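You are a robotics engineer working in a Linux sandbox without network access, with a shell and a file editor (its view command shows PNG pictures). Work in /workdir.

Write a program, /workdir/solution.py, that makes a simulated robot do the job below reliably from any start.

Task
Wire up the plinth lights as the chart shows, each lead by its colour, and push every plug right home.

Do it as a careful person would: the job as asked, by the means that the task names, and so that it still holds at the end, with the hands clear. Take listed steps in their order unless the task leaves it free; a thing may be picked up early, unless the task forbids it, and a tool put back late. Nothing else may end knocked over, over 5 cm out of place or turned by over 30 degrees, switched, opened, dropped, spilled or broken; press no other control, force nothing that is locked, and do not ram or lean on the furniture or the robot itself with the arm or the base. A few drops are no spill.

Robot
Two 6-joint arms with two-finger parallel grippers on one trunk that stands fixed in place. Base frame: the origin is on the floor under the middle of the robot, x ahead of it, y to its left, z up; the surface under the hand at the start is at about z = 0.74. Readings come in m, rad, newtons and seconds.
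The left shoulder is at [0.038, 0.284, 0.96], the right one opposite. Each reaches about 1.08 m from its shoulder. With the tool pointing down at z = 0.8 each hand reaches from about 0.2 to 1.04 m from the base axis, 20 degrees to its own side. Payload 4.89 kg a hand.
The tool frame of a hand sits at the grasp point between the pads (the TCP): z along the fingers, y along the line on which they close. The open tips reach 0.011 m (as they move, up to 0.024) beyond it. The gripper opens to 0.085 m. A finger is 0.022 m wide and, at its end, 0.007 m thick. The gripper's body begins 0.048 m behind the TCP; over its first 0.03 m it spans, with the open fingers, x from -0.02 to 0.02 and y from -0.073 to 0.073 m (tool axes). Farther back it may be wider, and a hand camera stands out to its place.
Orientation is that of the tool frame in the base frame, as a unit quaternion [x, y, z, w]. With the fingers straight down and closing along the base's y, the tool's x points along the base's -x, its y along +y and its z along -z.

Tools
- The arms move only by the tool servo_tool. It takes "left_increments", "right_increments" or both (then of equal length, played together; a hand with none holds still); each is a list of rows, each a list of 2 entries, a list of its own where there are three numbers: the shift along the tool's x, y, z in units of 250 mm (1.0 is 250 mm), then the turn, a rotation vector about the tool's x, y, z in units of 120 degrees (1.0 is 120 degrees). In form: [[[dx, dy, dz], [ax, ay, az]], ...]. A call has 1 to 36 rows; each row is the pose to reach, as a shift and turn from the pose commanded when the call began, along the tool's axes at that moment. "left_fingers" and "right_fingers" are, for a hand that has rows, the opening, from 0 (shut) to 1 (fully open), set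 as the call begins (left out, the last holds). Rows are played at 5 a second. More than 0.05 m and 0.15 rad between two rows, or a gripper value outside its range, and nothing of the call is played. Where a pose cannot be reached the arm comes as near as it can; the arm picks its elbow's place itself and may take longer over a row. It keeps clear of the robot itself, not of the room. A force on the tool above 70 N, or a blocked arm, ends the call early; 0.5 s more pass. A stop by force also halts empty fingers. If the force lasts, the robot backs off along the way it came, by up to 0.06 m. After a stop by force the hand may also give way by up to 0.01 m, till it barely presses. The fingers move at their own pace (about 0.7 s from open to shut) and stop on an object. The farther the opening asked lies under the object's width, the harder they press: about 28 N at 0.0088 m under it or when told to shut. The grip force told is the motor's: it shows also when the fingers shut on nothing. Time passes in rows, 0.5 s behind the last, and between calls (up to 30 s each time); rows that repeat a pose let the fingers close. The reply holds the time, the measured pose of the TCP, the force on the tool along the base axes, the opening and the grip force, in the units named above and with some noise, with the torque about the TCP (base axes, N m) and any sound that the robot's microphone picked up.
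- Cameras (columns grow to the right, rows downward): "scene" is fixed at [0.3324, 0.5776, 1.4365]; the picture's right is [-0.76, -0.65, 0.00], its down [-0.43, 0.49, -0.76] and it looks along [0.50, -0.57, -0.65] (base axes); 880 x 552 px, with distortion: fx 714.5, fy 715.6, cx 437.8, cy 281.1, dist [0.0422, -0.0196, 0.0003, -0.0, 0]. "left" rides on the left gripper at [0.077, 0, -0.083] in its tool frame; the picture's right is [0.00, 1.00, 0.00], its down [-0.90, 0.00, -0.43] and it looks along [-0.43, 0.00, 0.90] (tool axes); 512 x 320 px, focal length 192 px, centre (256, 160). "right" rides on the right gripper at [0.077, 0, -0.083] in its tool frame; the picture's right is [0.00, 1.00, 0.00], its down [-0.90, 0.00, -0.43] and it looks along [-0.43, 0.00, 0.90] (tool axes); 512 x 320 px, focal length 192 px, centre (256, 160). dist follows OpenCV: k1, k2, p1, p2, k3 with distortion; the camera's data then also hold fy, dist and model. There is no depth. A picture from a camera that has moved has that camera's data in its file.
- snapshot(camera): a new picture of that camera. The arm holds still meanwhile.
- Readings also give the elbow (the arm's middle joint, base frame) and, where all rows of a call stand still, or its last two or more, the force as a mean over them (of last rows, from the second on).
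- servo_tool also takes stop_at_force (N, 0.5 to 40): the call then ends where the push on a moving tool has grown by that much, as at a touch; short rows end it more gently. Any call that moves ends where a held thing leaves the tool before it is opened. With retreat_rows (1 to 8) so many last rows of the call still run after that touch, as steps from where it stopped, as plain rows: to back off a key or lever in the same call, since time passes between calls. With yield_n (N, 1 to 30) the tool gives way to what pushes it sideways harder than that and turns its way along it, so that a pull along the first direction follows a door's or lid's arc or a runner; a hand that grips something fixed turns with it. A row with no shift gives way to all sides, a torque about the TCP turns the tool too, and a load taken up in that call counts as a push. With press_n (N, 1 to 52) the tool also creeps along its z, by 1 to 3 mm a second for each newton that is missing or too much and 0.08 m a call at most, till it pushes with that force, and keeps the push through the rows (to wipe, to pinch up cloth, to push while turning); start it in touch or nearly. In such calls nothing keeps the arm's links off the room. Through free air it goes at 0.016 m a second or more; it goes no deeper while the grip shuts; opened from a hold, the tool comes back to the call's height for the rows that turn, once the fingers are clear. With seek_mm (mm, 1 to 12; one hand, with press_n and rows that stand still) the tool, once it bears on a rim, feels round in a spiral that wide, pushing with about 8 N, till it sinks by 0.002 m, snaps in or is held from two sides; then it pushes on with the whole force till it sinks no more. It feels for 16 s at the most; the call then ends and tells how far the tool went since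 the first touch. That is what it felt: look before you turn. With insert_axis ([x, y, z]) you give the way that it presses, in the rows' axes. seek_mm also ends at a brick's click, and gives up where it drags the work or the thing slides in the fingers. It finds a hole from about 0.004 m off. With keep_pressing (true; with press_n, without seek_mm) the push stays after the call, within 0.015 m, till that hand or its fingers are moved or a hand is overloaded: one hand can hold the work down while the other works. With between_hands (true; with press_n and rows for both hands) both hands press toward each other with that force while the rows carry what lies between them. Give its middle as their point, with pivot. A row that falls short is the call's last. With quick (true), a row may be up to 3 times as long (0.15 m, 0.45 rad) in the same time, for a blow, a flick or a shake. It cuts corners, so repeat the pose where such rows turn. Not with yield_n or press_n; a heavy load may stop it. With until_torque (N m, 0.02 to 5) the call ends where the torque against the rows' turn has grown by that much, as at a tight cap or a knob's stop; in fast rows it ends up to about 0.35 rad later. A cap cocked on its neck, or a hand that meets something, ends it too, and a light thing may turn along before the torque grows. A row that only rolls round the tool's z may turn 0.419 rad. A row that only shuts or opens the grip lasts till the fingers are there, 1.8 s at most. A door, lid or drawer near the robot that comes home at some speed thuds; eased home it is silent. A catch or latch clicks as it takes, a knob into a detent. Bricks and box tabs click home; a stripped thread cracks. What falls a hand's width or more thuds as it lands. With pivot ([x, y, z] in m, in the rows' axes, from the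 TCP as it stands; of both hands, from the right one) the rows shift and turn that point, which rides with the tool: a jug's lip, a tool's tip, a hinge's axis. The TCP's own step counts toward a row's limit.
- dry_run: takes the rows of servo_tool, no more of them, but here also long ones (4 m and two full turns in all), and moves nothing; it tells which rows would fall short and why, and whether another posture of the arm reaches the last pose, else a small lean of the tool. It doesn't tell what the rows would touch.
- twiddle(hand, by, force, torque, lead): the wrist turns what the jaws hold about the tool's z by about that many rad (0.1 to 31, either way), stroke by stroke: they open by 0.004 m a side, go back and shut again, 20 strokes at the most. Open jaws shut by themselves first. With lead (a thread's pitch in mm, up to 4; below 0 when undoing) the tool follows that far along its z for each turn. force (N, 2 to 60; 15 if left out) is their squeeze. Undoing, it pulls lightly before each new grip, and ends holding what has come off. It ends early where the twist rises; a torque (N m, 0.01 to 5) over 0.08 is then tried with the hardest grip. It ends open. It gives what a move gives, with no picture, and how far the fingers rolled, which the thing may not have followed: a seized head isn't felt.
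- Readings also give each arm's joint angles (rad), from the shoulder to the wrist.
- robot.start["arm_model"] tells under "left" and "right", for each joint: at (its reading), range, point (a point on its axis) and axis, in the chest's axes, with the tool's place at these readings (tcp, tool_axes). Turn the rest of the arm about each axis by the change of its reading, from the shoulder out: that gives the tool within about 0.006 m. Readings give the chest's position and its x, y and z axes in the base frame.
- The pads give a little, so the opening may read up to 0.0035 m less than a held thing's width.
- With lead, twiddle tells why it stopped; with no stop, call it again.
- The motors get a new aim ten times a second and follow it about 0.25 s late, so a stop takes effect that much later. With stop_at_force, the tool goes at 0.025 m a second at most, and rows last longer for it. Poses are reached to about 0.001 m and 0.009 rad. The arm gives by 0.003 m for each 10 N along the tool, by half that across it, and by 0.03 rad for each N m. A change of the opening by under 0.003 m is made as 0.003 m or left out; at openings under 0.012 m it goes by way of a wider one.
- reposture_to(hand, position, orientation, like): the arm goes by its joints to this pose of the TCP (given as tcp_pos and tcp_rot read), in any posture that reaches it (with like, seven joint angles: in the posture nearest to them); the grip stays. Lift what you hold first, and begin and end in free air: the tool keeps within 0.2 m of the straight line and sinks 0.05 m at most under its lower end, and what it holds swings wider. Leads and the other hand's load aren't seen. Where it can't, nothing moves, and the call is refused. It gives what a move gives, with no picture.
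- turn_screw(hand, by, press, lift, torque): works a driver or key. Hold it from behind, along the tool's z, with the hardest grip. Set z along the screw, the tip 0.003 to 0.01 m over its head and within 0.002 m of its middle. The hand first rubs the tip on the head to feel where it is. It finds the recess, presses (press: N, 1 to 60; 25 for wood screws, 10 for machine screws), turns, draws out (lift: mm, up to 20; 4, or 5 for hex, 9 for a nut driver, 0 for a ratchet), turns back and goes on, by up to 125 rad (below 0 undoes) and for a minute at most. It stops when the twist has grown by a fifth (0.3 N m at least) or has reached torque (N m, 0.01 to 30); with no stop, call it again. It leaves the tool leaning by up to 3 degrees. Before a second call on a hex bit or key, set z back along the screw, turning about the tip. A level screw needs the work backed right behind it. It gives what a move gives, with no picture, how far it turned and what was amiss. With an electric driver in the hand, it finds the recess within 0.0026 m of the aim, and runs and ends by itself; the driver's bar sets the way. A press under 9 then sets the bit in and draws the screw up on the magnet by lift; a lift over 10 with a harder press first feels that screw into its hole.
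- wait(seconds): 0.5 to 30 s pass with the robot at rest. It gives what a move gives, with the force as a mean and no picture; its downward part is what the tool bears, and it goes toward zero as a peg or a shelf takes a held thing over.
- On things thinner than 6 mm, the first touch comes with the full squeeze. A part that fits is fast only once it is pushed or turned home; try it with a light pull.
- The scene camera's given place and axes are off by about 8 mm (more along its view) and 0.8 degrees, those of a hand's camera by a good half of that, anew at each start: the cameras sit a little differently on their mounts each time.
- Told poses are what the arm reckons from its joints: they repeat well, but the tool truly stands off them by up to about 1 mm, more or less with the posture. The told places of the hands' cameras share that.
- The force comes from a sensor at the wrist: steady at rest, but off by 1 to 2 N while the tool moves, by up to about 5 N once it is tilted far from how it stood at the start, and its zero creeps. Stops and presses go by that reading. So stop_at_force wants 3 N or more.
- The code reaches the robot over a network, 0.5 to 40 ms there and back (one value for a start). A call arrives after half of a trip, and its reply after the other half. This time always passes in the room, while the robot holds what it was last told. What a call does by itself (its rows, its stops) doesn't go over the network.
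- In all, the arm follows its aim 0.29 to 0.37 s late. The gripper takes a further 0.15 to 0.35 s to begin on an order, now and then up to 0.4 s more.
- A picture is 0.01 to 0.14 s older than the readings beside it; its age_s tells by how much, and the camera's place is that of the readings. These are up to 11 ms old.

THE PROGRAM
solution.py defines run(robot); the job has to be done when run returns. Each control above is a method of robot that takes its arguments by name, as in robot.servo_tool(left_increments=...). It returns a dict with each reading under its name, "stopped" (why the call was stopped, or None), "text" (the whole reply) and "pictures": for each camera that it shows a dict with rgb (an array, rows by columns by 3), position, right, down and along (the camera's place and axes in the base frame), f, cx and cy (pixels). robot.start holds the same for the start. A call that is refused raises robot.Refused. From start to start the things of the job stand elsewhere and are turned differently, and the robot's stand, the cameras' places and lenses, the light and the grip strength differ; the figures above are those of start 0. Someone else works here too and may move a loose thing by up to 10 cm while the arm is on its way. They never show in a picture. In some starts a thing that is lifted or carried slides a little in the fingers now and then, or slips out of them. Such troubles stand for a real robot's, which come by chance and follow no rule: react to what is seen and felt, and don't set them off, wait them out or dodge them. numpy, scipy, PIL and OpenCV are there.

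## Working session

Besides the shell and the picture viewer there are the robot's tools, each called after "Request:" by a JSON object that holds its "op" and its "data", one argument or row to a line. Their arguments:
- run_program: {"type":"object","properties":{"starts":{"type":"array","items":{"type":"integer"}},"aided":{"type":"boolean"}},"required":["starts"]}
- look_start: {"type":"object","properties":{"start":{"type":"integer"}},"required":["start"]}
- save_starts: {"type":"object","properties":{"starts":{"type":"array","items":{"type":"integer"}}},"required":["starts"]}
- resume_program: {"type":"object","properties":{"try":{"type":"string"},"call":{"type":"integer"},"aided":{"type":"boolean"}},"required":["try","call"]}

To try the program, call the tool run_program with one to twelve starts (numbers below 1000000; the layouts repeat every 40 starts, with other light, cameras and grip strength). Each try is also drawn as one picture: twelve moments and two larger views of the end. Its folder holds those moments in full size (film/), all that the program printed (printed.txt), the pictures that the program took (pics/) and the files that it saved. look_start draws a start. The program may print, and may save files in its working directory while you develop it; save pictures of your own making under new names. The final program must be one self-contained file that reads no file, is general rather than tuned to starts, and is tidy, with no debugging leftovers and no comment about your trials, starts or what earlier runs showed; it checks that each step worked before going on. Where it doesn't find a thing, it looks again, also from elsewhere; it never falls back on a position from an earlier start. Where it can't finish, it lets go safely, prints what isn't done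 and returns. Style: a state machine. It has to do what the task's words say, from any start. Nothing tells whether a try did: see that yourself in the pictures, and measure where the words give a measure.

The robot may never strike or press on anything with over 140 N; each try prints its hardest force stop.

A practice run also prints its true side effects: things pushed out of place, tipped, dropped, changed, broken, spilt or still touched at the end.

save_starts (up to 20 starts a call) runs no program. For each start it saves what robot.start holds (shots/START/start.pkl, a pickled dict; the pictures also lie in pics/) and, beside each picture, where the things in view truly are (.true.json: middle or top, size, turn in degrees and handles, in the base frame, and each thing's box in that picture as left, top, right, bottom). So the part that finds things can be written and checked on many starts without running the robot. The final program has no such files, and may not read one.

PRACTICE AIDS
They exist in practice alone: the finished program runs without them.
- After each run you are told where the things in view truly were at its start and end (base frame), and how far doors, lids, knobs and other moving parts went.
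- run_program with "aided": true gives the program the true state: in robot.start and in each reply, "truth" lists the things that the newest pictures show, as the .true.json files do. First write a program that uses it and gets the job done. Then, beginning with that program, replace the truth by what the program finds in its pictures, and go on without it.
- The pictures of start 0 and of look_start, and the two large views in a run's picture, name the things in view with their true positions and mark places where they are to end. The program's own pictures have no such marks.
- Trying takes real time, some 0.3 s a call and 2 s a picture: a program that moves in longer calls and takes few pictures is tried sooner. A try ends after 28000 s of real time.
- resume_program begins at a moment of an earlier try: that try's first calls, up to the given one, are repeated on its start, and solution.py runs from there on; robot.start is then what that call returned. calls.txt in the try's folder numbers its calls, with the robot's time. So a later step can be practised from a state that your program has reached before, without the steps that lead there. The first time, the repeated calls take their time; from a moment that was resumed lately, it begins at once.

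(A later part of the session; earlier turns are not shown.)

```bash
cd /workdir && cat src/f_job.py
```

```text
# ---------------------------------------------------------------- the state machine

class State(Enum):
    FIND_ROW = auto()
    CALIBRATE = auto()
    SURVEY = auto()
    CHOOSE = auto()
    TUG = auto()
    INSPECT = auto()
    GRASP = auto()
    CARRY = auto()
    PUT_DOWN = auto()
    ENTER = auto()
    PUSH = auto()
    PRESS_HOME = auto()
    REGRIP = auto()
    PULL_OUT = auto()
    RELEASE = auto()
    VERIFY = auto()
    FINISH = auto()
    DONE = auto()


CARRY_Z = 0.06  # of a held plug
SKIM_Z = 0.026  # of a held plug with nothing in its way
TRAVEL_Z = 0.11  # of the empty tool
LOOSE_OPENING = 0.024
IN_MOUTH = 0.0009  # a pin that is this far in has found its socket
PIN_DROOP = 0.0004


class Wiring:
    """Each state is a method of the same name that returns the next state."""

    def __init__(self, robot):
        self.rig = Rig(robot)
        self.left, self.right = (self.rig.arms[name] for name in HANDS)
        self.empty = set(SOCKETS)
        self.unsnapped = set()  # sockets whose plug is in, but wasn't heard to snap home
        self.suspect = set()  # sockets whose plug may have been pulled since it went home
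        self.pressed = set()  # suspects that have since been pressed home
        self.in_the_way = set()  # sockets whose plug has to come out again for a while
        self.stuck = set()  # sockets whose plug would neither go home nor come out
        self.given_up = set()  # empty sockets whose plug couldn't be got at
        self.vain_grips = {colour: [] for colour in CHART}  # places where a tug at the cord has failed
        self.tries = Counter()  # of each step, for each socket
        self.misses = Counter()  # failures to take up each socket's plug since it was last drawn out
        self.vain_looks = 0
        self.layout = None
        self.errand = None

    def run(self):
        state = State.FIND_ROW
        while state is not State.DONE:
            try:
                state = getattr(self, state.name.lower())()
            except self.rig.robot.Refused as refusal:
                print(f"The robot refused a move: {refusal}")
                state = State.DONE if state is State.FINISH else State.FINISH
        for socket in sorted(self.empty | self.unsnapped | self.stuck):
            print(f"Not done: the {COLOUR_FOR[socket]} plug is not home in {socket}.")

    @property
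    def filled(self):
        return [socket for socket in SOCKETS if socket not in self.empty]

    def may_try(self, step, socket=None, limit=3):
        self.tries[step, socket] += 1
        return self.tries[step, socket] <= limit

    # ------------------------------------------------------------ looking round

    def find_row(self):
        """Find the row of boxes: in the first pictures, else from other places."""
        if not self.may_try(State.FIND_ROW, limit=4):
            print("The row of boxes was not found.")
            return State.FINISH
        again = self.tries[State.FIND_ROW, None] - 1
        if again:
            self.left.bench = self.right.bench = self.left.seat = self.right.seat = level_pose(0, 0, 0, 0)
            self.rig.move_all({arm: [tool_pose(0.6 + 0.03 * again, (0.3 - 0.03 * again) * arm.side, TABLE_Z + 0.3, 0, 0.1)]
                               for arm in (self.left, self.right)}, rest=3)
        quality, rough = locate_row([self.rig.look(arm) if again else View(self.rig.robot.start["pictures"][arm.name])
                                     for arm in (self.left, self.right)])
        if quality < 0.45:
            return State.FIND_ROW
        self.left.bench = self.right.bench = rough
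        return State.CALIBRATE

    def calibrate(self):
        """Sight the sockets from five sides with each hand's camera."""
        views = {self.left: [], self.right: []}
        aside = 0.012 * (self.tries[State.FIND_ROW, None] - 1)
        for x, y, z, yaw, lean in ((-0.05, 0.05, 0.09, 0, 0.35), (-0.045, 0, 0.09, 0.55, 0.35), (-0.04, -0.04, 0.085, 0, 0.7),
                                   (-0.045, 0, 0.09, -0.55, 0.35), (-0.085, -0.02, 0.075, 0, 0.05)):
            self.rig.move_all({arm: [tool_pose(x, y + middle + aside, z, yaw, lean)]
                               for arm, middle in ((self.left, 0.15), (self.right, -0.22))}, rest=3)
            for arm in views:
                views[arm].append(self.rig.look(arm))
        results = {arm: calibrate(views[arm], arm.bench) for arm in views}
        if None in results.values():
            return State.FIND_ROW
        for arm, result in results.items():
            arm.bench, arm.seat = result
        return State.SURVEY

    def look_from(self, stations, x, z, lean):
        """Pictures of both hands from pairs of places along the row."""
        views = []
        for places in stations:
            self.rig.move_all({arm: [arm.within_reach(tool_pose(x, y, z, 0, lean))]
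                               for arm, y in zip((self.left, self.right), places)}, opening=MAX_OPENING, rest=3)
            views += [self.rig.look(self.left), self.rig.look(self.right)]
        return views

    def survey(self):
        """See how the leads lie; where a plug isn't found, look again from elsewhere."""
        ahead, aside, lower = ((0, 0, 0), (0.05, 0.06, 0.03), (-0.03, -0.06, 0.02))[self.vain_looks % 3]
        views = self.look_from(np.array([(0.07, -0.35), (0.27, -0.14)]) + aside, ahead - 0.1, 0.21 - lower, -0.1)
        self.layout = Layout(Plan(views, (-0.3, 0.0), (-0.5, 0.4), self.filled), self.empty)
        if self.layout.missing():
            self.vain_looks += 1
            if self.vain_looks % 3:
                return State.SURVEY
        self.vain_looks = 0
        return State.CHOOSE

    # ------------------------------------------------------------ choosing what to do next

    def choose(self):
        """Take the plug that is best done first, after making way for it where that is needed."""
        layout = self.layout
        if self.pick_aside(layout.unlinking()):
            return State.INSPECT
        for colour in layout.missing():
            if colour in layout.lines:
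                line = layout.lines[colour]
                self.errand = Errand(colour, layout.wanted[colour][0], on_table(line[-1], line[-1] - line[-8]))
                if self.pick_tug():
                    return State.TUG
        errands = [errand for colour in CHART for errand in errands_for(colour, layout.loose[colour], layout.wanted[colour])]
        costs = [cost + 0.4 * self.tries[State.INSPECT, errand.socket] ** 2
                 for errand, cost in zip(errands, rank_errands(layout, errands))]
        for k in np.argsort(costs):
            self.errand = errand = errands[k]
            hindered = self.misses[errand.socket] >= 2 or layout.too_short(errand) or not self.pick_arm()
            if hindered and self.pick_tug():
                return State.TUG
            if self.misses[errand.socket] >= 4 and self.pick_blocker():
                return State.REGRIP
            if self.pick_aside(layout.clearing(errand, errands)):
                return State.INSPECT
            self.errand = errand
            if self.pick_arm() and self.may_try(State.INSPECT, errand.socket, limit=8):
                return State.INSPECT
        self.given_up = set(self.empty)
        return State.VERIFY

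    def pick_aside(self, errand):
        """Take on an errand that only moves a plug out of the way, if there is one."""
        self.errand = errand
        return errand is not None and self.may_try(State.PUT_DOWN, errand.colour) and self.pick_arm()

    def pick_blocker(self):
        """Find the seated plug that stands over the errand's plug, to draw it out again."""
        place = self.errand.plug.p[:2]
        socket = min(self.filled, key=lambda name: np.linalg.norm(cord_end(seated(name)) - place), default=None)
        if socket and np.linalg.norm(cord_end(seated(socket)) - place) < 0.05 and self.may_try(State.PULL_OUT, socket, limit=2):
            self.misses[self.errand.socket] = 0
            self.in_the_way.add(socket)
        return bool(self.in_the_way)

    def arms_for(self, y):
        """Both arms, the one on the side of this place first."""
        return sorted(self.rig.arms.values(), key=lambda arm: -arm.side * (y + arm.bench.p[1]))

    def pick_arm(self):
        """Give the errand the arm and the least lean that reach both of its ends."""
        errand = self.errand
        goal = errand.spot or seated(errand.socket, -0.01)
        for lean, arm in itertools.product(LEANS, self.arms_for((errand.plug.p[1] + goal.p[1]) / 2)):
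            grasp = tips_pose(errand.plug, lean)
            if (arm.reaches(grasp.shifted([0.005, 0, 0]), tips_pose(goal, lean))
                    and clears_boxes(grasp.shifted([0.002, 0, 0]), 0.022)):
                errand.arm, errand.lean = arm, lean
                return True
        return False

    def pick_tug(self):
        """Give the errand a way to draw its plug out by the cord."""
        errand = self.errand
        if not self.may_try(State.TUG, errand.socket, limit=7):
            return False
        for places in plan_tugs(self.layout, errand, self.vain_grips[errand.colour]):
            for lean, arm in itertools.product((0.0, 0.15), self.arms_for(places[0].p[1])):
                poses = [tips_pose(place, lean, 0.002, height=0.0005) for place in places]
                if arm.reaches(*poses) and all(clears_boxes(pose, LOOSE_OPENING) for pose in poses):
                    errand.arm, errand.tug = arm, poses
                    return True
        return False

    # ------------------------------------------------------------ taking a plug up

    def hover(self, pose, **options):
        """Bring the errand's arm to the pose, with the other one out of the way."""
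        other = self.rig.other(self.errand.arm)
        self.rig.move_all({self.errand.arm: [pose], other: [tool_pose(-0.15, 0.45 * other.side, 0.25)]}, rest=3, **options)

    def descend(self, poses, opening):
        """Go down to the first pose and on through the others. Returns whether the way was free."""
        rig, arm = self.rig, self.errand.arm
        rig.move(arm, poses[0].at_height(TRAVEL_Z - 0.01), poses[0].at_height(poses[0].p[2] + 0.05), opening=opening, rest=3)
        rig.move(arm, *poses, step=0.004, stop_at_force=6)
        distance, angle = arm.pose.gap(poses[-1])
        return distance < 0.004 and angle < 0.08

    def shut(self, width):
        """Shut the fingers, unless something wider than this lies between them."""
        rig, arm = self.rig, self.errand.arm
        rig.move(arm, arm.target, opening=width + 0.002, rest=3)
        if arm.squeeze > 3 and arm.opening > width + 0.0012:
            return False
        rig.move(arm, arm.target, opening=0.0, rest=4)
        return True

    def strained(self):
        """A cord has been pulled taut: the plugs nearby have to be tried again."""
        near = {socket for socket in self.filled if abs(SOCKETS[socket][0] - self.errand.arm.pose.p[1]) < 0.28}
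        self.suspect |= near
        self.pressed -= near

    def tug(self):
        """Draw a plug that can't be got at into the open, by its cord."""
        errand, rig = self.errand, self.rig
        arm, (first, last) = errand.arm, errand.tug
        self.hover(first.at_height(TRAVEL_Z), opening=0.018)
        if not (self.descend([first], 0.018) and self.shut(0.005) and arm.opening > 0.0008):
            self.vain_grips[errand.colour].append(first.p)
        elif rig.move(arm, arm.target.at_height(last.p[2]), last, step=0.004, stop_at_force=5):
            self.vain_grips[errand.colour].append(first.p)
            self.strained()
        else:
            self.misses[errand.socket] = 0
        rig.look(arm)
        return State.RELEASE

    def inspect(self):
        """Look at the plug from close by, and find a way for the fingers to it."""
        errand = self.errand
        arm, (x, y, _) = errand.arm, errand.plug.p
        self.misses[errand.socket] += 1
        views = []
        for ahead, aside, lean in ((0.02, 0.06 * arm.side, 0.25), (0.02, -0.06 * arm.side, 0.25), (0.06, 0.0, 0.0)):
            self.hover(arm.within_reach(tool_pose(x + ahead, y + aside, TRAVEL_Z + 0.01 * (x > -0.08), 0, lean)))
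            views.append(self.rig.look(arm))
        found = Plan(views, (x - 0.05, min(x + 0.05, 0)), (y - 0.05, y + 0.05), self.filled).plugs(errand.colour, 2)
        found = [plug for score, plug in found if score > 0.5 and np.linalg.norm(plug.p - errand.plug.p) < 0.03]
        if not found:
            return State.SURVEY
        errand.plug, _ = fit_plug(views, errand.colour, found[0])
        self.rig.move(arm, tips_pose(errand.plug, errand.lean, height=0.07), rest=3)
        views.append(self.rig.look(arm))
        classify(views[-1])
        _, misfit = fit_plug(views[-1:], errand.colour, errand.plug)
        self.misfit = misfit
        if misfit > 0.35 and self.tries[State.INSPECT, errand.socket] < 2:
            return State.RELEASE
        errand.plug, _ = fit_plug(views, errand.colour, errand.plug)
        obstacles = obstacles_near(views, errand.colour, errand.plug)
        errand.approach = plan_approach(arm, errand.colour, errand.plug, errand.lean, obstacles, self.filled)
        if errand.approach is None or errand.approach.cost > 6 and self.tries[State.INSPECT, errand.socket] < 2:
            self.misses[errand.socket] += 1
            return State.RELEASE
        return State.GRASP

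    def holding(self):
        return abs(self.errand.arm.opening - BODY_WIDTH[self.errand.colour] + 0.0002) < 0.0008

    def take_hold(self, plug):
        """Grip the plug that lies at this pose between the fingers, and note how it sits in the hand."""
        errand = self.errand
        if not (self.shut(BODY_WIDTH[errand.colour]) and self.holding()):
            return False
        errand.held = Pose((errand.arm.pose.inverse() @ plug).p * [1, 0, 1], tool_axes(0, errand.lean).T)
        self.rig.snapped = False
        self.rig.look(errand.arm)
        return True

    def grasp(self):
        """Go down round the plug and grip it."""
        approach = self.errand.approach
        gripped = self.descend(approach.poses, approach.opening) and self.take_hold(self.errand.plug)
        return State.CARRY if gripped else State.RELEASE

    def move_plug(self, *poses, **options):
        """Move the held plug through these poses. Returns why it stopped early, or None."""
        return self.rig.move(self.errand.arm, *(pose @ self.errand.held.inverse() for pose in poses), **options)

    @property
    def plug(self):
        return self.errand.arm.pose @ self.errand.held

    def carry(self):
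        """Carry the plug to its socket or spot; where the cord catches, take it back the way it came."""
        errand = self.errand
        start = self.plug @ level_pose(-errand.approach.back_out, 0, 0.002, 0)
        height = SKIM_Z if errand.spot and not self.layout.hurdles(errand.colour, start.p, errand.spot.p) else CARRY_Z
        lifted = Pose(np.array([min(start.p[0], -0.06), start.p[1], height]), start.R)
        goal = (errand.spot or seated(errand.socket, 0.046)).at_height(height)
        caught = self.move_plug(start, start.at_height(SKIM_Z), lifted, goal, step=0.005, stop_at_force=6)
        self.rig.look(errand.arm)
        if not self.holding():
            return State.RELEASE
        if caught:
            self.strained()
            self.misses[errand.socket] += 1
            self.move_plug(*([lifted] if self.plug.p[2] > height - 0.005 else []), start, step=0.005, stop_at_force=6)
            return State.RELEASE
        self.misses[errand.socket] = 0
        return State.PUT_DOWN if errand.spot else State.ENTER

    def put_down(self):
        """Lay the held plug on a free spot of the table."""
        errand = self.errand
        spot = errand.spot or self.layout.free_spot(errand.colour, SOCKETS[errand.socket][0])
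        away = self.plug.shifted([min(-0.06 - self.plug.p[0], 0), 0, 0])
        self.move_plug(away, spot.at_height(away.p[2] if errand.spot else CARRY_Z), spot, step=0.005, stop_at_force=4)
        return State.RELEASE

    # ------------------------------------------------------------ plugging it in

    def depth(self):
        """How far the held plug's pin is inside the box."""
        return self.plug.carry([BODY_LENGTH / 2 + PIN_LENGTH[self.errand.colour], 0, 0])[0]

    def enter(self):
        """Touch the box above the socket to learn where the pin ends, then feel the pin into the socket."""
        errand, rig = self.errand, self.rig
        arm, pin = errand.arm, PIN_LENGTH[errand.colour]
        above = seated(errand.socket, pin + 0.01).shifted([0, 0, 0.014])
        self.move_plug(above, step=0.005, stop_at_force=6)
        touched = self.move_plug(above.shifted([0.02, 0, 0]), step=0.001, stop_at_force=3, in_touch=True)
        error = self.depth()
        rig.look(arm)
        rig.move(arm, arm.pose.shifted([-0.005, 0, 0]), step=0.005)
        if not self.holding():
            return State.RELEASE
        if not touched or not -0.008 < error < 0.007:
            return State.PUT_DOWN
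        errand.held = errand.held.shifted(-error * errand.held.R[:, 0])
        before = seated(errand.socket, pin + 0.004).shifted([0, 0, PIN_DROOP])
        rig.settle(arm, before @ errand.held.inverse())
        self.move_plug(before.shifted([0.009, 0, 0]), step=0.001, stop_at_force=7, in_touch=True)
        if self.depth() < IN_MOUTH:
            rig.move(arm, arm.target, in_touch=True, press_n=10, seek_mm=7, insert_axis=arm.target.R[0].tolist())
        if not self.holding():
            return State.RELEASE
        return State.PUSH if self.depth() > IN_MOUTH else State.PUT_DOWN

    def push_with(self, *forces):
        """Push the held plug straight in with one force after the other. Returns whether it snapped home."""
        errand, rig = self.errand, self.rig
        for force in forces:
            ahead = errand.arm.target.shifted([PIN_LENGTH[errand.colour] - self.depth() + 0.016, 0, 0])
            rig.move(errand.arm, ahead, step=0.001, rest=0, stop_at_force=force, in_touch=True)
            if rig.snapped:
                break
        rig.look(errand.arm)
        return rig.snapped

    def push(self):
        """Push the plug in until it snaps, then take a new hold of it, square to its socket."""
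        errand, rig = self.errand, self.rig
        arm, socket = errand.arm, errand.socket
        self.empty.remove(socket)
        self.pressed.discard(socket)
        if not self.push_with(22, 32, 40):
            self.unsnapped.add(socket)
        rig.move(arm, arm.pose, opening=BODY_WIDTH[errand.colour] + 0.008, rest=4)
        blocked = rig.move(arm, tips_pose(seated(socket), errand.lean, -0.005), step=0.002, stop_at_force=6)
        if not blocked and self.take_hold(seated(socket)):
            return State.PRESS_HOME
        self.suspect.add(socket)
        return State.RELEASE

    def press_home(self):
        """Push once more: a plug that went in askew, or has been pulled, stands a little short."""
        socket = self.errand.socket
        if self.push_with(*((24, 32) if socket in self.unsnapped else (24,))):
            self.unsnapped.discard(socket)
        return State.PULL_OUT if socket in self.unsnapped else State.RELEASE

    def regrip(self):
        """Go back to a plug that is in its socket: to press it home, or to draw it out."""
        socket = min(self.unsnapped or self.in_the_way or self.suspect)
        then = State.PULL_OUT if socket in self.in_the_way else State.PRESS_HOME
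        self.in_the_way.discard(socket)
        self.errand = errand = Errand(COLOUR_FOR[socket], socket, seated(socket))
        if not (self.may_try(State.REGRIP, socket, limit=6) and self.pick_arm()):
            if socket in self.unsnapped:
                self.unsnapped.remove(socket)
                self.stuck.add(socket)
            self.suspect.discard(socket)
            self.pressed.add(socket)
            return self.what_next()
        pose = tips_pose(errand.plug, errand.lean, (-0.006, -0.003, -0.009)[(self.tries[State.REGRIP, socket] - 1) % 3])
        opening = BODY_WIDTH[errand.colour] + 0.008
        self.hover(pose.at_height(TRAVEL_Z + 0.01), opening=opening)
        if self.descend([pose], opening) and self.take_hold(errand.plug):
            self.suspect.discard(socket)
            self.pressed.add(socket)
            return then
        if errand.arm.opening < 0.009:
            self.vacate(socket)
        return State.RELEASE

    def vacate(self, socket):
        self.unsnapped.discard(socket)
        self.suspect.discard(socket)
        self.empty.add(socket)

    def pull_out(self):
        """Draw out a plug that is in the way, or won't snap home, as when a cord is caught on its pin."""
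        errand, rig = self.errand, self.rig
        arm = errand.arm
        rig.move(arm, arm.pose)
        if rig.move(arm, arm.pose.shifted([-0.03, 0, 0]), step=0.001, stop_at_force=40, in_touch=True) or not self.holding():
            self.suspect.add(errand.socket)
            return State.RELEASE
        self.vacate(errand.socket)
        return State.PUT_DOWN

    def release(self):
        """Open the fingers and lift them clear."""
        arm = self.errand.arm
        self.rig.move(arm, arm.target, opening=LOOSE_OPENING, rest=4)
        if not self.rig.lift_clear(arm, TRAVEL_Z):
            print("A cord holds the fingers.")
            return State.FINISH
        return self.what_next()

    def what_next(self):
        if self.unsnapped:
            return State.REGRIP
        return State.SURVEY if self.empty - self.given_up else State.VERIFY

    # ------------------------------------------------------------ ending

    def verify(self):
        """See that every plug still stands right home; push again where that is in doubt."""
        if not self.suspect:
            views = self.look_from(((0.275, -0.06), (0.145, -0.18), (0.065, -0.3)), 0.03, 0.13, 0.1)
            gaps = {}
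            for socket in self.filled:
                view = min(views, key=lambda view: abs(view.pose.p[1] - SOCKETS[socket][0]))
                classify(view)
                plug, misfit = fit_plug([view], COLOUR_FOR[socket], seated(socket))
                gaps[socket] = seated(socket).p[0] - plug.p[0] if misfit < 0.3 else np.inf
                self.gaps = getattr(self, "gaps", []) + [(socket, round(1000 * (seated(socket).p[0] - plug.p[0]), 1), round(misfit, 2))]
            usual = np.clip(np.median(list(gaps.values()) + [0.0]), -0.001, 0.001)
            self.suspect = {socket for socket, gap in gaps.items() if gap > usual + 0.0011} - self.pressed
        return State.REGRIP if self.suspect else State.FINISH

    def finish(self):
        """Leave both hands open and well above the work."""
        for arm in (self.left, self.right):
            if arm.opening < LOOSE_OPENING - 0.002:
                self.rig.move(arm, arm.target, opening=LOOSE_OPENING, rest=4)
            self.rig.lift_clear(arm, 0.2)
        return State.DONE


def run(robot):
    Wiring(robot).run()
```

```bash
cd /workdir && cat src/e_order.py src/b_plugs.py
```

```text
# ---------------------------------------------------------------- how the leads lie

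def cord_end(plug):
    return plug.carry([-BODY_LENGTH / 2 - SLEEVE_LENGTH, 0, 0])[:2]


def on_table(place, direction):
    return level_pose(*place, BODY_HEIGHT / 2, np.arctan2(direction[1], direction[0]))


@dataclass
class Errand:
    """One plug on its way to a socket, or to a better spot on the table."""
    colour: str
    socket: str
    plug: Pose
    spot: Pose = None
    arm: Arm = None
    lean: float = 0.0
    approach: Approach = None
    held: Pose = None  # the plug in the tool frame
    tug: list = None  # the tool's poses, where the plug first has to be drawn out by its cord


@dataclass
class Crossing:
    index: int  # along the lead's line
    other: str
    on_top: bool


class Layout:
    """Where the leads lie: their loose plugs, their lines and how these cross."""

    def __init__(self, plan, empty):
        self.plan = plan
        self.wanted = {colour: [name for name in sockets if name in empty] for colour, sockets in CHART.items()}
        self.loose, self.lines = {}, {}
        for colour, sockets in CHART.items():
            wanted = self.wanted[colour]
            self.loose[colour] = [plug for score, plug in plan.plugs(colour, len(wanted)) if score > 0.5] if wanted else []
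            ends = [cord_end(seated(name)) for name in sockets if name not in wanted] + [plug.p for plug in self.loose[colour]]
            line = plan.trace(colour, *ends) if ends else []
            if len(line) > 20:
                self.lines[colour] = line
        self.crossings = {colour: [] for colour in CHART}
        for first, second in itertools.combinations(self.lines, 2):
            for i, j, on_top in plan.crossings(self.lines, first, second):
                self.crossings[first].append(Crossing(i, second, on_top))
                self.crossings[second].append(Crossing(j, first, not on_top))

    def missing(self):
        return [colour for colour in CHART if len(self.loose[colour]) < len(self.wanted[colour])]

    def lies_on(self, upper, lower):
        return any(crossing.on_top and crossing.other == lower for crossing in self.crossings[upper])

    def from_plug(self, colour, plug):
        """The lead's line and its crossings, both in their order from this plug on."""
        line, crossings = self.lines.get(colour, plug.p[None, :2]), self.crossings[colour]
        behind = plug.carry(np.outer(np.arange(len(line[:30])) * -LINK, [1, 0, 0]))[:, :2]
        if np.linalg.norm(line[:30] - behind) > np.linalg.norm(line[::-1][:30] - behind):
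            line, crossings = line[::-1], [Crossing(len(line) - 1 - c.index, c.other, c.on_top) for c in crossings]
        return line, sorted(crossings, key=lambda crossing: crossing.index)

    def others(self, colour):
        return [line for name, line in self.lines.items() if name != colour]

    def room(self, colour, places):
        """How far these places are from the other leads."""
        pins = [plug.carry([x, 0, 0])[:2] for name in CHART if name != colour for plug in self.loose[name] for x in (0.012, 0.024)]
        return cKDTree(np.vstack(self.others(colour) + pins + [[1.0, 0.0]])).query(places)[0]

    def hurdles(self, colour, *way):
        """How often a way through these places crosses other leads."""
        return sum(len(intersections(np.array(way)[:, :2], other)) for other in self.others(colour))

    def awkwardness(self, colour, places):
        """How badly a plug would lie at these places: near other leads, the boxes or an edge."""
        x, y = np.moveaxis(places, -1, 0)
        return (2 * ramp(self.room(colour, places), 0.035, 0.012)
                + 5 * (ramp(x, -0.085, -0.04) + ramp(x, -0.18, -0.23) + ramp(y, 0.33, 0.38) + ramp(y, -0.42, -0.47)))

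    def free_spot(self, colour, y, shunned=(), origin=None):
        """A place to lay a plug down: near y, clear of the shunned lines and with a free way from the origin."""
        places = grid(np.arange(-0.14, -0.08, 0.005), y + np.arange(-0.06, 0.06, 0.005), 0)[..., :2].reshape(-1, 2)
        costs = self.awkwardness(colour, places) + 10 * np.linalg.norm(places - [0, y], axis=1)
        for line in shunned:
            costs += 1.5 * ramp(cKDTree(line).query(places)[0], 0.035, 0.012)
        if origin is not None:
            costs += [2 * self.hurdles(colour, origin[:2], place) for place in places]
        return on_table(places[costs.argmin()], (1, 0))

    def clearing(self, errand, errands):
        """An errand that first moves a plug away from under this one's socket, or None."""
        for other in errands:
            x, y, _ = other.plug.p
            if other is not errand and x > -0.062 and abs(y - SOCKETS[errand.socket][0]) < 0.036:
                own_leg = self.from_plug(other.colour, other.plug)[0][-60:]
                to_come = cord_path(errand.colour, *map(seated, CHART[errand.colour]))
                spot = self.free_spot(other.colour, y, (own_leg, to_come), other.plug.p)
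                return Errand(other.colour, None, other.plug, spot)
        return None

    def too_short(self, errand):
        """Whether the cord, held under a lead that is plugged in, wouldn't reach over it to the socket."""
        line, crossings = self.from_plug(errand.colour, errand.plug)
        held = [line[c.index] for c in crossings if not c.on_top and len(self.wanted[c.other]) < 2]
        ends = [cord_end(seated(name)) for name in CHART[errand.colour]]
        return len(self.wanted[errand.colour]) == 1 and any(
            np.linalg.norm(place - ends, axis=1).sum() > CORD_LENGTH[errand.colour] + 0.045 for place in held)

    def unlinking(self):
        """An errand that parts two loose leads which are hooked into each other, or None."""
        options = []
        for colour in CHART:
            for plug in self.loose[colour] if len(self.loose[colour]) == 2 else ():
                line, crossings = self.from_plug(colour, plug)
                under = [c for c in crossings if not c.on_top and len(self.loose[c.other]) == 2 and self.lies_on(colour, c.other)]
                if not under or not any(c.other == under[0].other and c.index < under[0].index for c in crossings):
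                    continue
                pivot = line[under[0].index]
                for heading, share in itertools.product(np.radians(np.arange(-70, 71, 5)), (1.0, 0.85)):
                    direction = np.array([np.cos(heading), np.sin(heading)])
                    way = pivot + np.outer(np.linspace(0.012, share * under[0].index * LINK + 0.02, 9), direction)
                    place = way[-1] - 0.02 * direction
                    if place[0] < -0.05 and not intersections(way, self.lines[under[0].other]):
                        cost = (self.awkwardness(colour, place) + self.hurdles(colour, *way)
                                + 5 * np.linalg.norm(place - plug.p[:2]) + 2 * (1 - share) + 0.3 * abs(heading))
                        options.append((cost, len(options), Errand(colour, None, plug, on_table(place, direction))))
        return min(options)[2] if options else None


# ---------------------------------------------------------------- drawing a plug out by its cord

def dragged(line, goals):
    """How a stretch of cord comes to lie when its first point is drawn to each of the goals."""
    lines = np.repeat(line[None], len(goals), axis=0)
    links = np.linalg.norm(np.diff(line, axis=0), axis=1)
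    for share in np.linspace(0, 1, 16):
        lines[:, 0] = line[0] + share * (goals - line[0])
        for k, link in enumerate(links):
            step = lines[:, k + 1] - lines[:, k]
            lines[:, k + 1] = lines[:, k] + step * np.minimum(1, link / np.linalg.norm(step, axis=1))[:, None]
    return lines


def tugs_along(layout, errand, line):
    """Ways to draw the plug at the line's start into the open: the cost, and the grip's place before and after."""
    colour = errand.colour
    swerves, lengths = np.array(list(itertools.product(np.radians(np.arange(-60, 61, 20)), (0.04, 0.06, 0.085, 0.11, 0.14)))).T
    for k in range(24, len(line) - 30, 4):
        rest = np.delete(line, np.s_[k - 15:k + 16], axis=0)
        room = min(layout.room(colour, line[k]), np.linalg.norm(rest - line[k], axis=1).min())
        if room < 0.019 or not TABLE_FRONT + 0.01 < line[k, 0] < -0.07 or layout.plan.at(layout.plan.maps[colour], line[k:k + 1]) < 0.3:
            continue
        course = on_table(line[k], line[k + 4] - line[k - 4]).heading
        goals = line[k] + lengths[:, None] * np.column_stack([np.cos(course + swerves), np.sin(course + swerves)])
        for swerve, length, goal, stretch in zip(swerves, lengths, goals, dragged(line[k::-4], goals)):
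            slack = (len(line) - k) * LINK - np.linalg.norm(goal - line[-1])
            if (slack < 0.02 or not (TABLE_FRONT < goal[0] < -0.07 and -0.45 < goal[1] < 0.37)
                    or layout.room(colour, np.linspace(line[k], goal, 12)).min() < 0.012):
                continue
            plug = on_table(stretch[-1], stretch[-1] - stretch[-4])
            cost = (layout.awkwardness(colour, plug.p[:2]) + 3 * ramp(abs(plug.heading), 0.8, 2.4)
                    + layout.hurdles(colour, *stretch)
                    + 6 * abs(plug.p[1] - SOCKETS[errand.socket][0]) + 2 * ramp(room, 0.03, 0.019)
                    + 3 * length + 3 * k * LINK + 0.3 * abs(swerve))
            yaw = wrap(2 * (course + swerve / 4)) / 2 - swerve / 4
            yield cost, level_pose(*line[k], BODY_HEIGHT / 2, yaw), level_pose(*goal, BODY_HEIGHT / 2 + 0.008, yaw + swerve / 2)


def plan_tugs(layout, errand, earlier):
    """The ways to tug, the best first; grips near the earlier ones come last.

    Where both ends of the lead lie together, either leg of its loop may lead to the plug.
    """
    line, _ = layout.from_plug(errand.colour, errand.plug)
    options = list(tugs_along(layout, errand, line))
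    if np.linalg.norm(line[-1] - errand.plug.p[:2]) < 0.04:
        options += [(cost + 2, first, last) for cost, first, last in tugs_along(layout, errand, line[::-1])]
    options.sort(key=lambda option: option[0] + sum(6 * ramp(np.linalg.norm(option[1].p[:2] - place[:2]), 0.08, 0.02)
                                                    for place in earlier))
    return [option[1:] for option in options]


# ---------------------------------------------------------------- choosing the order

def cord_path(colour, first, second):
    """How a cord would run between two plugs, seen from above."""
    ends = [cord_end(first), cord_end(second)]
    t = np.linspace(0, 1, 60)[:, None]
    for reach in np.arange(0.02, 0.3, 0.005):
        inner = [end - reach * plug.R[:2, 0] for end, plug in zip(ends, (first, second))]
        path = (1 - t) ** 3 * ends[0] + 3 * t * (1 - t) * ((1 - t) * inner[0] + t * inner[1]) + t ** 3 * ends[1]
        if np.linalg.norm(np.diff(path, axis=0), axis=1).sum() > CORD_LENGTH[colour]:
            break
    return np.vstack([first.p[:2], path, second.p[:2]])


def cover_cost(path, errand):
    """How much a cord that hangs from a socket would be in the way of the errand."""
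    place, goal = errand.plug.p[:2], SOCKETS[errand.socket][0]
    cost = ramp(np.linalg.norm(path - place, axis=1).min(), 0.032, 0.01) * (1 + 3 * ramp(place[0], -0.085, -0.05))
    if cv2.pointPolygonTest(path.astype(np.float32), tuple(place), False) > 0:
        cost += ramp(max(path[:, 1].min() - goal, goal - path[:, 1].max()), -0.01, 0.15) * 1.5
    return float(cost)


def crowding(points, plug):
    """How much of something lies where the fingers have to go round the plug."""
    along, across, _ = plug.inverse().carry(points).T
    return float(np.clip((np.sum((np.abs(along + 0.002) < 0.013) & (np.abs(across) < 0.018)) - 10) / 40, 0, 2))


def errands_for(colour, plugs, sockets):
    """Pair plugs with sockets so that the lead doesn't cross itself."""
    if len(plugs) == 2:
        forward = plugs[0].R[:, 0] + plugs[1].R[:, 0] + [0.5, 0, 0]
        plugs = sorted(plugs, key=lambda plug: np.cross(plug.p, forward)[2])
    elif plugs:
        sockets = sorted(sockets, key=lambda name: abs(SOCKETS[name][0] - plugs[0].p[1]))
    return [Errand(colour, socket, plug) for plug, socket in zip(plugs, sockets)]


def hindrances(layout, errands, colour):
    """For each set of this lead's errands done (as bits), what it adds to the cost of each errand."""
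    own = [k for k, errand in enumerate(errands) if errand.colour == colour]
    points, table = layout.plan.points(colour), {}
    for done in itertools.chain(*(itertools.combinations(own, count) for count in range(len(own) + 1))):
        ends = {name: seated(name) for name in CHART[colour]}
        ends.update({errands[k].socket: errands[k].plug for k in own if k not in done})
        path = cord_path(colour, *ends.values())
        to_do = len(own) - len(done)
        costs = []
        for errand in errands:
            if errand.colour == colour:
                after = {**ends, errand.socket: seated(errand.socket)}
                left, right = (after[name].p[1] for name in CHART[colour])
                strain = ramp(left - right, CORD_LENGTH[colour] - 0.09, CORD_LENGTH[colour])
                costs.append(0.0 if to_do < 2 else 1.2 * ramp(left - right, 0.06, -0.02) + strain)
            else:
                burden = 3.0 * (to_do > 0 and layout.lies_on(colour, errand.colour))
                in_the_way = crowding(points, errand.plug) if to_do == 2 else cover_cost(path, errand)
                costs.append(burden + in_the_way + 0.6 * (to_do == 1))
        table[sum(1 << k for k in done)] = np.array(costs)
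    return sum(1 << k for k in own), table


def rank_errands(layout, errands):
    """What all the errands would cost, in their best order, with each of them done first."""
    tables = [hindrances(layout, errands, colour) for colour in {errand.colour for errand in errands}]
    rest, totals = np.zeros(1 << len(errands)), []
    for done in range(len(rest) - 2, -1, -1):
        costs = sum(table[done & bits] for bits, table in tables)
        totals = [np.inf if done >> k & 1 else cost + rest[done | 1 << k] for k, cost in enumerate(costs)]
        rest[done] = min(totals)
    return totals

# ---------------------------------------------------------------- finding leads and plugs

def ramp(values, zero, one):
    return np.clip((values - zero) / (one - zero), 0, 1).astype(np.float32)


def hue_maps(rgb, table_colour):
    """How far each pixel is red, yellow, green or blue, from 0 to 1."""
    balanced = rgb * (table_colour.mean() / table_colour)
    r, g, b = np.moveaxis(balanced, 2, 0)
    top = balanced.max(axis=2) + 10
    return {
        "red": ramp((r - np.maximum(g, b)) / top, 0.2, 0.5) * ramp((g - b) / np.maximum(r - b, 1), 0.35, 0.2),
        "yellow": ramp((np.minimum(r, g) - b) / top, 0.14, 0.42) * ramp((g - b) / np.maximum(r - b, 1), 0.48, 0.6),
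        "green": ramp((g - np.maximum(r, b)) / top, 0.06, 0.26),
        "blue": ramp((b - np.maximum(r, g)) / top, 0.08, 0.32),
    }


def classify(view):
    """Give the view a map for each lead's colour, and a mask of where these maps hold."""
    if view.colours is not None:
        return
    x, y, _ = np.moveaxis(view.on_plane(2, 0.0), 2, 0)
    usable = (x < -0.002) & (view.free > 0.5)
    table = usable & (x > TABLE_FRONT) & (y > -0.45) & (y < 0.37)
    rgb = cv2.GaussianBlur(view.rgb, (0, 0), 0.5)
    view.table_colour = np.median(rgb[table if table.sum() > 500 else view.free > 0.5], axis=0) + 1
    view.colours = hue_maps(rgb, view.table_colour)
    hued = cv2.dilate((sum(view.colours.values()) > 0.3).astype(np.uint8), np.ones((3, 3), np.uint8)) > 0

    balanced = rgb / view.table_colour
    tint = (balanced.max(axis=2) - balanced.min(axis=2)) / (balanced.max(axis=2) + 0.1)
    grey = rgb.mean(axis=2)
    plain = (usable & ~hued & (tint < 0.3)).astype(np.float32)
    window = 2 * int(np.clip(0.026 * view.f / max(view.pose.p[2], 0.05), 12, 45)) + 1
    for _ in range(2):
        nearby = cv2.GaussianBlur(grey * plain, (0, 0), window / 5) + 1e-6 * view.table_colour.mean()
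        nearby /= cv2.GaussianBlur(plain, (0, 0), window / 5) + 1e-6
        ground = cv2.medianBlur(np.where(plain > 0, grey, nearby).astype(np.uint8), window)
        view.contrast = grey / (ground + 1.0)
        plain *= cv2.erode((np.abs(view.contrast - 1) < 0.25).astype(np.uint8), np.ones((3, 3), np.uint8))
    neutral = ~hued & usable
    view.colours["white"] = ramp(view.contrast, 1.1, 1.6) * neutral * ramp(tint, 0.45, 0.35)
    view.colours["black"] = ramp(view.contrast, 0.9, 0.55) * neutral * ramp(tint, 0.4, 0.3)
    view.usable = usable.astype(np.float32)


def solid_map(view, colour):
    """The colour's map, with the glossy tops of black plugs filled in."""
    found = view.colours[colour]
    if colour != "black":
        return found
    size = 2 * int(0.0065 * view.f / max(view.pose.p[2], 0.05)) + 1
    closed = cv2.morphologyEx(found, cv2.MORPH_CLOSE, cv2.getStructuringElement(cv2.MORPH_ELLIPSE, (size, size)))
    return np.maximum(found, closed * ramp(view.contrast, 1.1, 0.9))


def past_plugs(view, sockets):
    """A mask of the pixels that don't show the plugs in these sockets."""
    mask = np.ones(view.grey.shape, np.float32)
    corners = np.array(list(itertools.product((-0.028, 0.014), (-0.009, 0.009), (-0.008, 0.008))))
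    for socket in sockets:
        pixels = np.clip(view.project(seated(socket).carry(corners)), -5000, 5000)
        cv2.fillConvexPoly(mask, cv2.convexHull(np.rint(pixels).astype(np.int32)), 0.0)
    return mask


def evenly(line):
    """The line with its points LINK apart."""
    run = np.concatenate([[0], np.cumsum(np.linalg.norm(np.diff(line, axis=0), axis=1))])
    return np.column_stack([np.interp(np.arange(0, run[-1] + LINK, LINK), run, values) for values in line.T])


def intersections(first, second):
    """Where two lines cross: the index on each, and the place."""
    def cross(a, b):
        return a[..., 0] * b[..., 1] - a[..., 1] * b[..., 0]

    u, v, apart = np.diff(first, axis=0)[:, None], np.diff(second, axis=0)[None], second[None, :-1] - first[:-1, None]
    slant = np.where(np.abs(cross(u, v)) > 1e-9, cross(u, v), np.inf)
    s, t = cross(apart, v) / slant, cross(apart, u) / slant
    return [(i, j, first[i] + s[i, j] * u[i, 0]) for i, j in np.argwhere((s > 0) & (s <= 1) & (t > 0) & (t <= 1))]


class Plan:
    """The table seen from above, pieced together from views: a map for each colour."""

    STEP = 0.0015

    def __init__(self, views, x_range, y_range, filled=()):
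        self.cells = grid(np.arange(*x_range, self.STEP), np.arange(*y_range, self.STEP), 0.008)
        weights = []
        for view in views:
            classify(view)
            rays = self.cells - view.pose.p
            steepness = -rays[..., 2] / np.linalg.norm(rays, axis=2)
            weights.append(view.sample(view.usable * past_plugs(view, filled), self.cells) * np.maximum(steepness, 0.1) ** 24)
        total = sum(weights) + 1e-12
        self.seen = (total > 1e-7).astype(np.float32)
        self.maps = {}
        for colour in CHART:
            clear = [weight * view.sample(1.04 - other_leads(view, colour), self.cells) for view, weight in zip(views, weights)]
            self.maps[colour] = (sum(weight * view.sample(solid_map(view, colour), self.cells)
                                     for view, weight in zip(views, clear)) / (sum(clear) + 1e-12)).astype(np.float32)
        self.rgb = (25 + sum((weight / total)[..., None] * view.sample(view.rgb * (100 / view.table_colour), self.cells)
                             for view, weight in zip(views, weights))).astype(np.float32)

    def points(self, colour):
        return self.cells[self.maps[colour] > 0.6]

    def at(self, image, points):
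        """The image's values at these places on the table."""
        index = ((np.asarray(points)[:, :2] - self.cells[0, 0, :2]) / self.STEP).astype(np.float32)[None]
        return cv2.remap(image, index[..., 1], index[..., 0], cv2.INTER_LINEAR, borderMode=cv2.BORDER_REPLICATE)[0]

    def trace(self, colour, start, end=None):
        """The line of a cord from one place to another, or else to where it is last seen."""
        line = self._follow(colour, start, end)
        if end is not None and len(line) * LINK < 0.6 * CORD_LENGTH[colour]:  # it has cut off a loop
            line = self._follow(colour, start, None)
            line = evenly(np.vstack([line, self._follow(colour, line[-1], end, line[20:-4])]))
        return line

    def _follow(self, colour, start, end, taken=()):
        own = cv2.GaussianBlur(self.maps[colour], (0, 0), 0.8) * (1 if colour in NEUTRAL else 2)
        for place in taken:
            cv2.circle(own, np.rint((place - self.cells[0, 0, :2]) / self.STEP).astype(int)[::-1].tolist(), 2, 0.3, -1)
        hidden = np.maximum(sum(self.maps[name] for name in CHART if name not in (colour, "black")) > 0.3, 1 - self.seen)
        hidden = np.maximum(cv2.dilate(hidden, np.ones((3, 3), np.uint8)), self.cells[..., 0] < TABLE_FRONT - 0.005)
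        toll = (1 + np.where((hidden > 0) & (self.cells[..., 0] < -0.015), 12, 60) * ramp(own, 0.75, 0.05) ** 2
                + ramp(own, 2, 0)).ravel()
        index = np.arange(own.size).reshape(own.shape)
        pairs = ((index[:-1], index[1:], 1), (index[:, :-1], index[:, 1:], 1),
                 (index[:-1, :-1], index[1:, 1:], 2 ** 0.5), (index[:-1, 1:], index[1:, :-1], 2 ** 0.5))
        tails, heads, lengths = (np.concatenate([np.broadcast_to(pair[k], pair[0].shape).ravel() for pair in pairs])
                                 for k in range(3))
        graph = csr_matrix((lengths * (toll[tails] + toll[heads]), (tails, heads)), shape=(own.size, own.size))
        places = self.cells[..., :2].reshape(-1, 2)
        first = np.linalg.norm(places - start[:2], axis=1).argmin()
        costs, before = dijkstra(graph, directed=False, indices=first, return_predecessors=True)
        if end is None:
            parts = ndimage.label(ndimage.binary_dilation(own > 0.5, iterations=5))[0].ravel()
            lead = np.bincount(parts[own.ravel() > 0.5], minlength=1).argmax()
            chain = [(costs * (parts == lead) * (own.ravel() > 0.5)).argmax()]
        else:
            chain = [np.linalg.norm(places - end[:2], axis=1).argmin()]
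        while chain[-1] != first:
            chain.append(before[chain[-1]])
        return evenly(ndimage.gaussian_filter1d(places[chain[::-1]], 2.5, axis=0, mode="nearest"))

    def crossings(self, lines, first, second):
        """Where the lines of two leads cross: the index on each, and whether the first is on top."""
        def unlike(colour, index, place):
            near = lines[colour][np.clip(index + np.array([-9, -7, -5, 5, 7, 9]), 0, len(lines[colour]) - 1)]
            hidden = np.sum(self.at(self.maps[colour], near) < 0.2) >= 3
            return hidden + np.linalg.norm(np.log(np.median(self.at(self.rgb, near), axis=0) / self.at(self.rgb, [place])[0]))

        return [(i, j, unlike(first, i, place) < unlike(second, j, place))
                for i, j, place in intersections(lines[first], lines[second]) if place[0] > TABLE_FRONT]

    def plugs(self, colour, count):
        """The likeliest loose plugs of this colour as (score, pose), the best first."""
        own = self.maps[colour]
        others = sum(self.maps[name] for name in CHART if name not in (colour, "black"))
        evidence = ((2 * own - 1) * (1 - 0.8 * np.clip(others, 0, 1) * (1 - own)) * self.seen).astype(np.float32)
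        headings = np.radians(np.arange(-180, 180, 10))
        scores = []
        for heading in headings:
            fore, aft, cord, around = (cv2.filter2D(evidence, -1, kernel, borderType=cv2.BORDER_CONSTANT)
                                       for kernel in self._kernels(colour, heading))
            body = 0.25 * (fore + aft) + 0.5 * np.minimum(fore, aft)
            scores.append(np.minimum(0.45 * body + 0.2 * cord - 0.35 * around, body + 0.25))
        scores = np.array(scores)
        best = scores.max(axis=0) * (self.cells[..., 0] < -0.012)
        found = []
        while len(found) < count and best.max() > 0.3:
            cell = np.unravel_index(best.argmax(), best.shape)
            x, y, _ = self.cells[cell]
            found.append((float(best[cell]), level_pose(x, y, BODY_HEIGHT / 2, headings[scores[:, *cell].argmax()])))
            along, across, _ = np.abs(np.moveaxis(found[-1][1].inverse().carry(self.cells), 2, 0))
            best[(along < 0.028) & (across < 0.012)] = 0
        return found

    def _kernels(self, colour, heading):
        offsets = np.arange(-24, 25) * self.STEP
        along, across, _ = np.moveaxis(grid(offsets, offsets, 0) @ turn("z", heading), 2, 0)
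        across, half, end = np.abs(across), BODY_WIDTH[colour] / 2, BODY_LENGTH / 2
        body = (np.abs(along) < end - 0.001) & (across < half - 0.001)
        cord = (along < -end - 0.002) & (along > -end - 0.016) & (across < 0.002)
        flanks = (np.abs(along) < end) & (across > half + 0.003) & (across < half + 0.007)
        front = (along > end + 0.003) & (along < end + 0.018) & (across < half) & (across > 0.002)
        shoulders = (along < -end - 0.005) & (along > -end - 0.014) & (across > 0.0055) & (across < 0.009)
        around = flanks | front | shoulders
        return [(part / part.sum()).astype(np.float32) for part in (body & (along >= 0), body & (along <= 0), cord, around)]


def outline_distance(corners, pixels):
    """Signed distance of the pixels from the convex outline of the corners, negative inside."""
    hull = corners[cv2.convexHull(corners.astype(np.float32), returnPoints=False)[:, 0]]
    edges = np.roll(hull, -1, axis=0) - hull
    normals = np.stack([edges[:, 1], -edges[:, 0]], axis=1) / (np.linalg.norm(edges, axis=1)[:, None] + 1e-9)
    return (pixels @ normals.T - np.sum(hull * normals, axis=1)).max(axis=1)


class PlugShape:
    """A plug's body and sleeve in its own frame: x toward the pin, origin in the body's middle."""

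    ROUNDING = 0.0012

    def __init__(self, colour):
        half = np.array([BODY_LENGTH, BODY_WIDTH[colour], BODY_HEIGHT]) / 2 - self.ROUNDING
        self.body = half * np.array(list(itertools.product((-1, 1), repeat=3)))
        angles = np.arange(8) * np.pi / 4
        self.sleeve = np.array([[x, radius * np.cos(a), radius * np.sin(a)] for a in angles for x, radius in
                                ((-BODY_LENGTH / 2, 0.004), (-BODY_LENGTH / 2 - SLEEVE_LENGTH, 0.0028))])
        self.cord = np.array([-BODY_LENGTH / 2 - SLEEVE_LENGTH - 0.004, 0, 0])
        self.pin = np.array([[x, y * PIN_WIDTH[colour] / 2, z] for x in (0.015, 0.014 + PIN_LENGTH[colour])
                             for y in (-1, 1) for z in (-0.002, 0.002)])

    def distance(self, view, pose, pixels):
        scale = view.f / ((pose.p - view.pose.p) @ view.pose.R[:, 2])
        body = outline_distance(view.project(pose.carry(self.body)), pixels) - self.ROUNDING * scale
        return np.minimum(body, outline_distance(view.project(pose.carry(self.sleeve)), pixels))

    def band(self, view, pose, colour, width):
        """The pixels along the outline that tell for or against the plug, and what they tell."""
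        corners = view.project(pose.carry(np.vstack([self.body, self.sleeve])))
        low = np.clip(corners.min(axis=0) - width - 3, 0, view.grey.shape[::-1]).astype(int)
        high = np.clip(corners.max(axis=0) + width + 4, 0, view.grey.shape[::-1]).astype(int)
        pixels = np.mgrid[low[0]:high[0], low[1]:high[1]].reshape(2, -1).T
        index = (pixels[:, 1], pixels[:, 0])
        scale = view.f / ((pose.p - view.pose.p) @ view.pose.R[:, 2])
        keep = ((np.abs(self.distance(view, pose, pixels)) < width) & (view.usable[index] > 0.5)
                & (other_leads(view, colour)[index] < 0.4)
                & (np.linalg.norm(pixels - view.project(pose.carry(self.cord)), axis=1) > 0.0065 * scale))
        if colour in NEUTRAL:
            keep &= outline_distance(view.project(pose.carry(self.pin)), pixels) > 0.5
        return pixels[keep].astype(float), solid_map(view, colour)[index][keep]


def other_leads(view, colour):
    """How far each pixel shows a lead of another colour."""
    maps = [view.colours[name] for name in CHART if name not in (colour, "black")]
    if colour != "black":
        maps.append(view.colours["black"] * ramp(view.contrast, 0.55, 0.4))
    return np.clip(sum(maps), 0, 1)


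def fit_plug(views, colour, pose):
    """Fit the outline of a plug that lies on the table to the views.

    Returns the pose and the misfit: 0 for a perfect outline, about 0.5 for none at all.
    """
    def placed(values):
        return pose @ level_pose(values[0], values[1], 0.0, values[2])

    shape = PlugShape(colour)
    doubt = np.array([0.004, 0.004, 0.2, 0.3])
    values, misfit = np.zeros(4), 1.0
    for width, softness in ((6.0, 1.6), (4.0, 0.8), (3.0, 0.55)):
        bands = [(view, *shape.band(view, placed(values), colour, width)) for view in views]
        bands = [band for band in bands if len(band[1]) > 40]
        if not bands:
            return pose, 1.0

        def errors(trial):
            inside = [0.5 - 0.5 * np.tanh((shape.distance(view, placed(trial), pixels) - trial[3]) / (2 * softness))
                      for view, pixels, _ in bands]
            return np.concatenate([np.concatenate(inside) - np.concatenate([seen for _, _, seen in bands]),
                                   0.5 * trial / doubt])

        fit = least_squares(errors, values, x_scale=doubt, loss="soft_l1", f_scale=0.4, max_nfev=12, ftol=1e-3)
        values, misfit = fit.x, float(np.abs(fit.fun[:-4]).mean())
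    return placed(values), misfit
```

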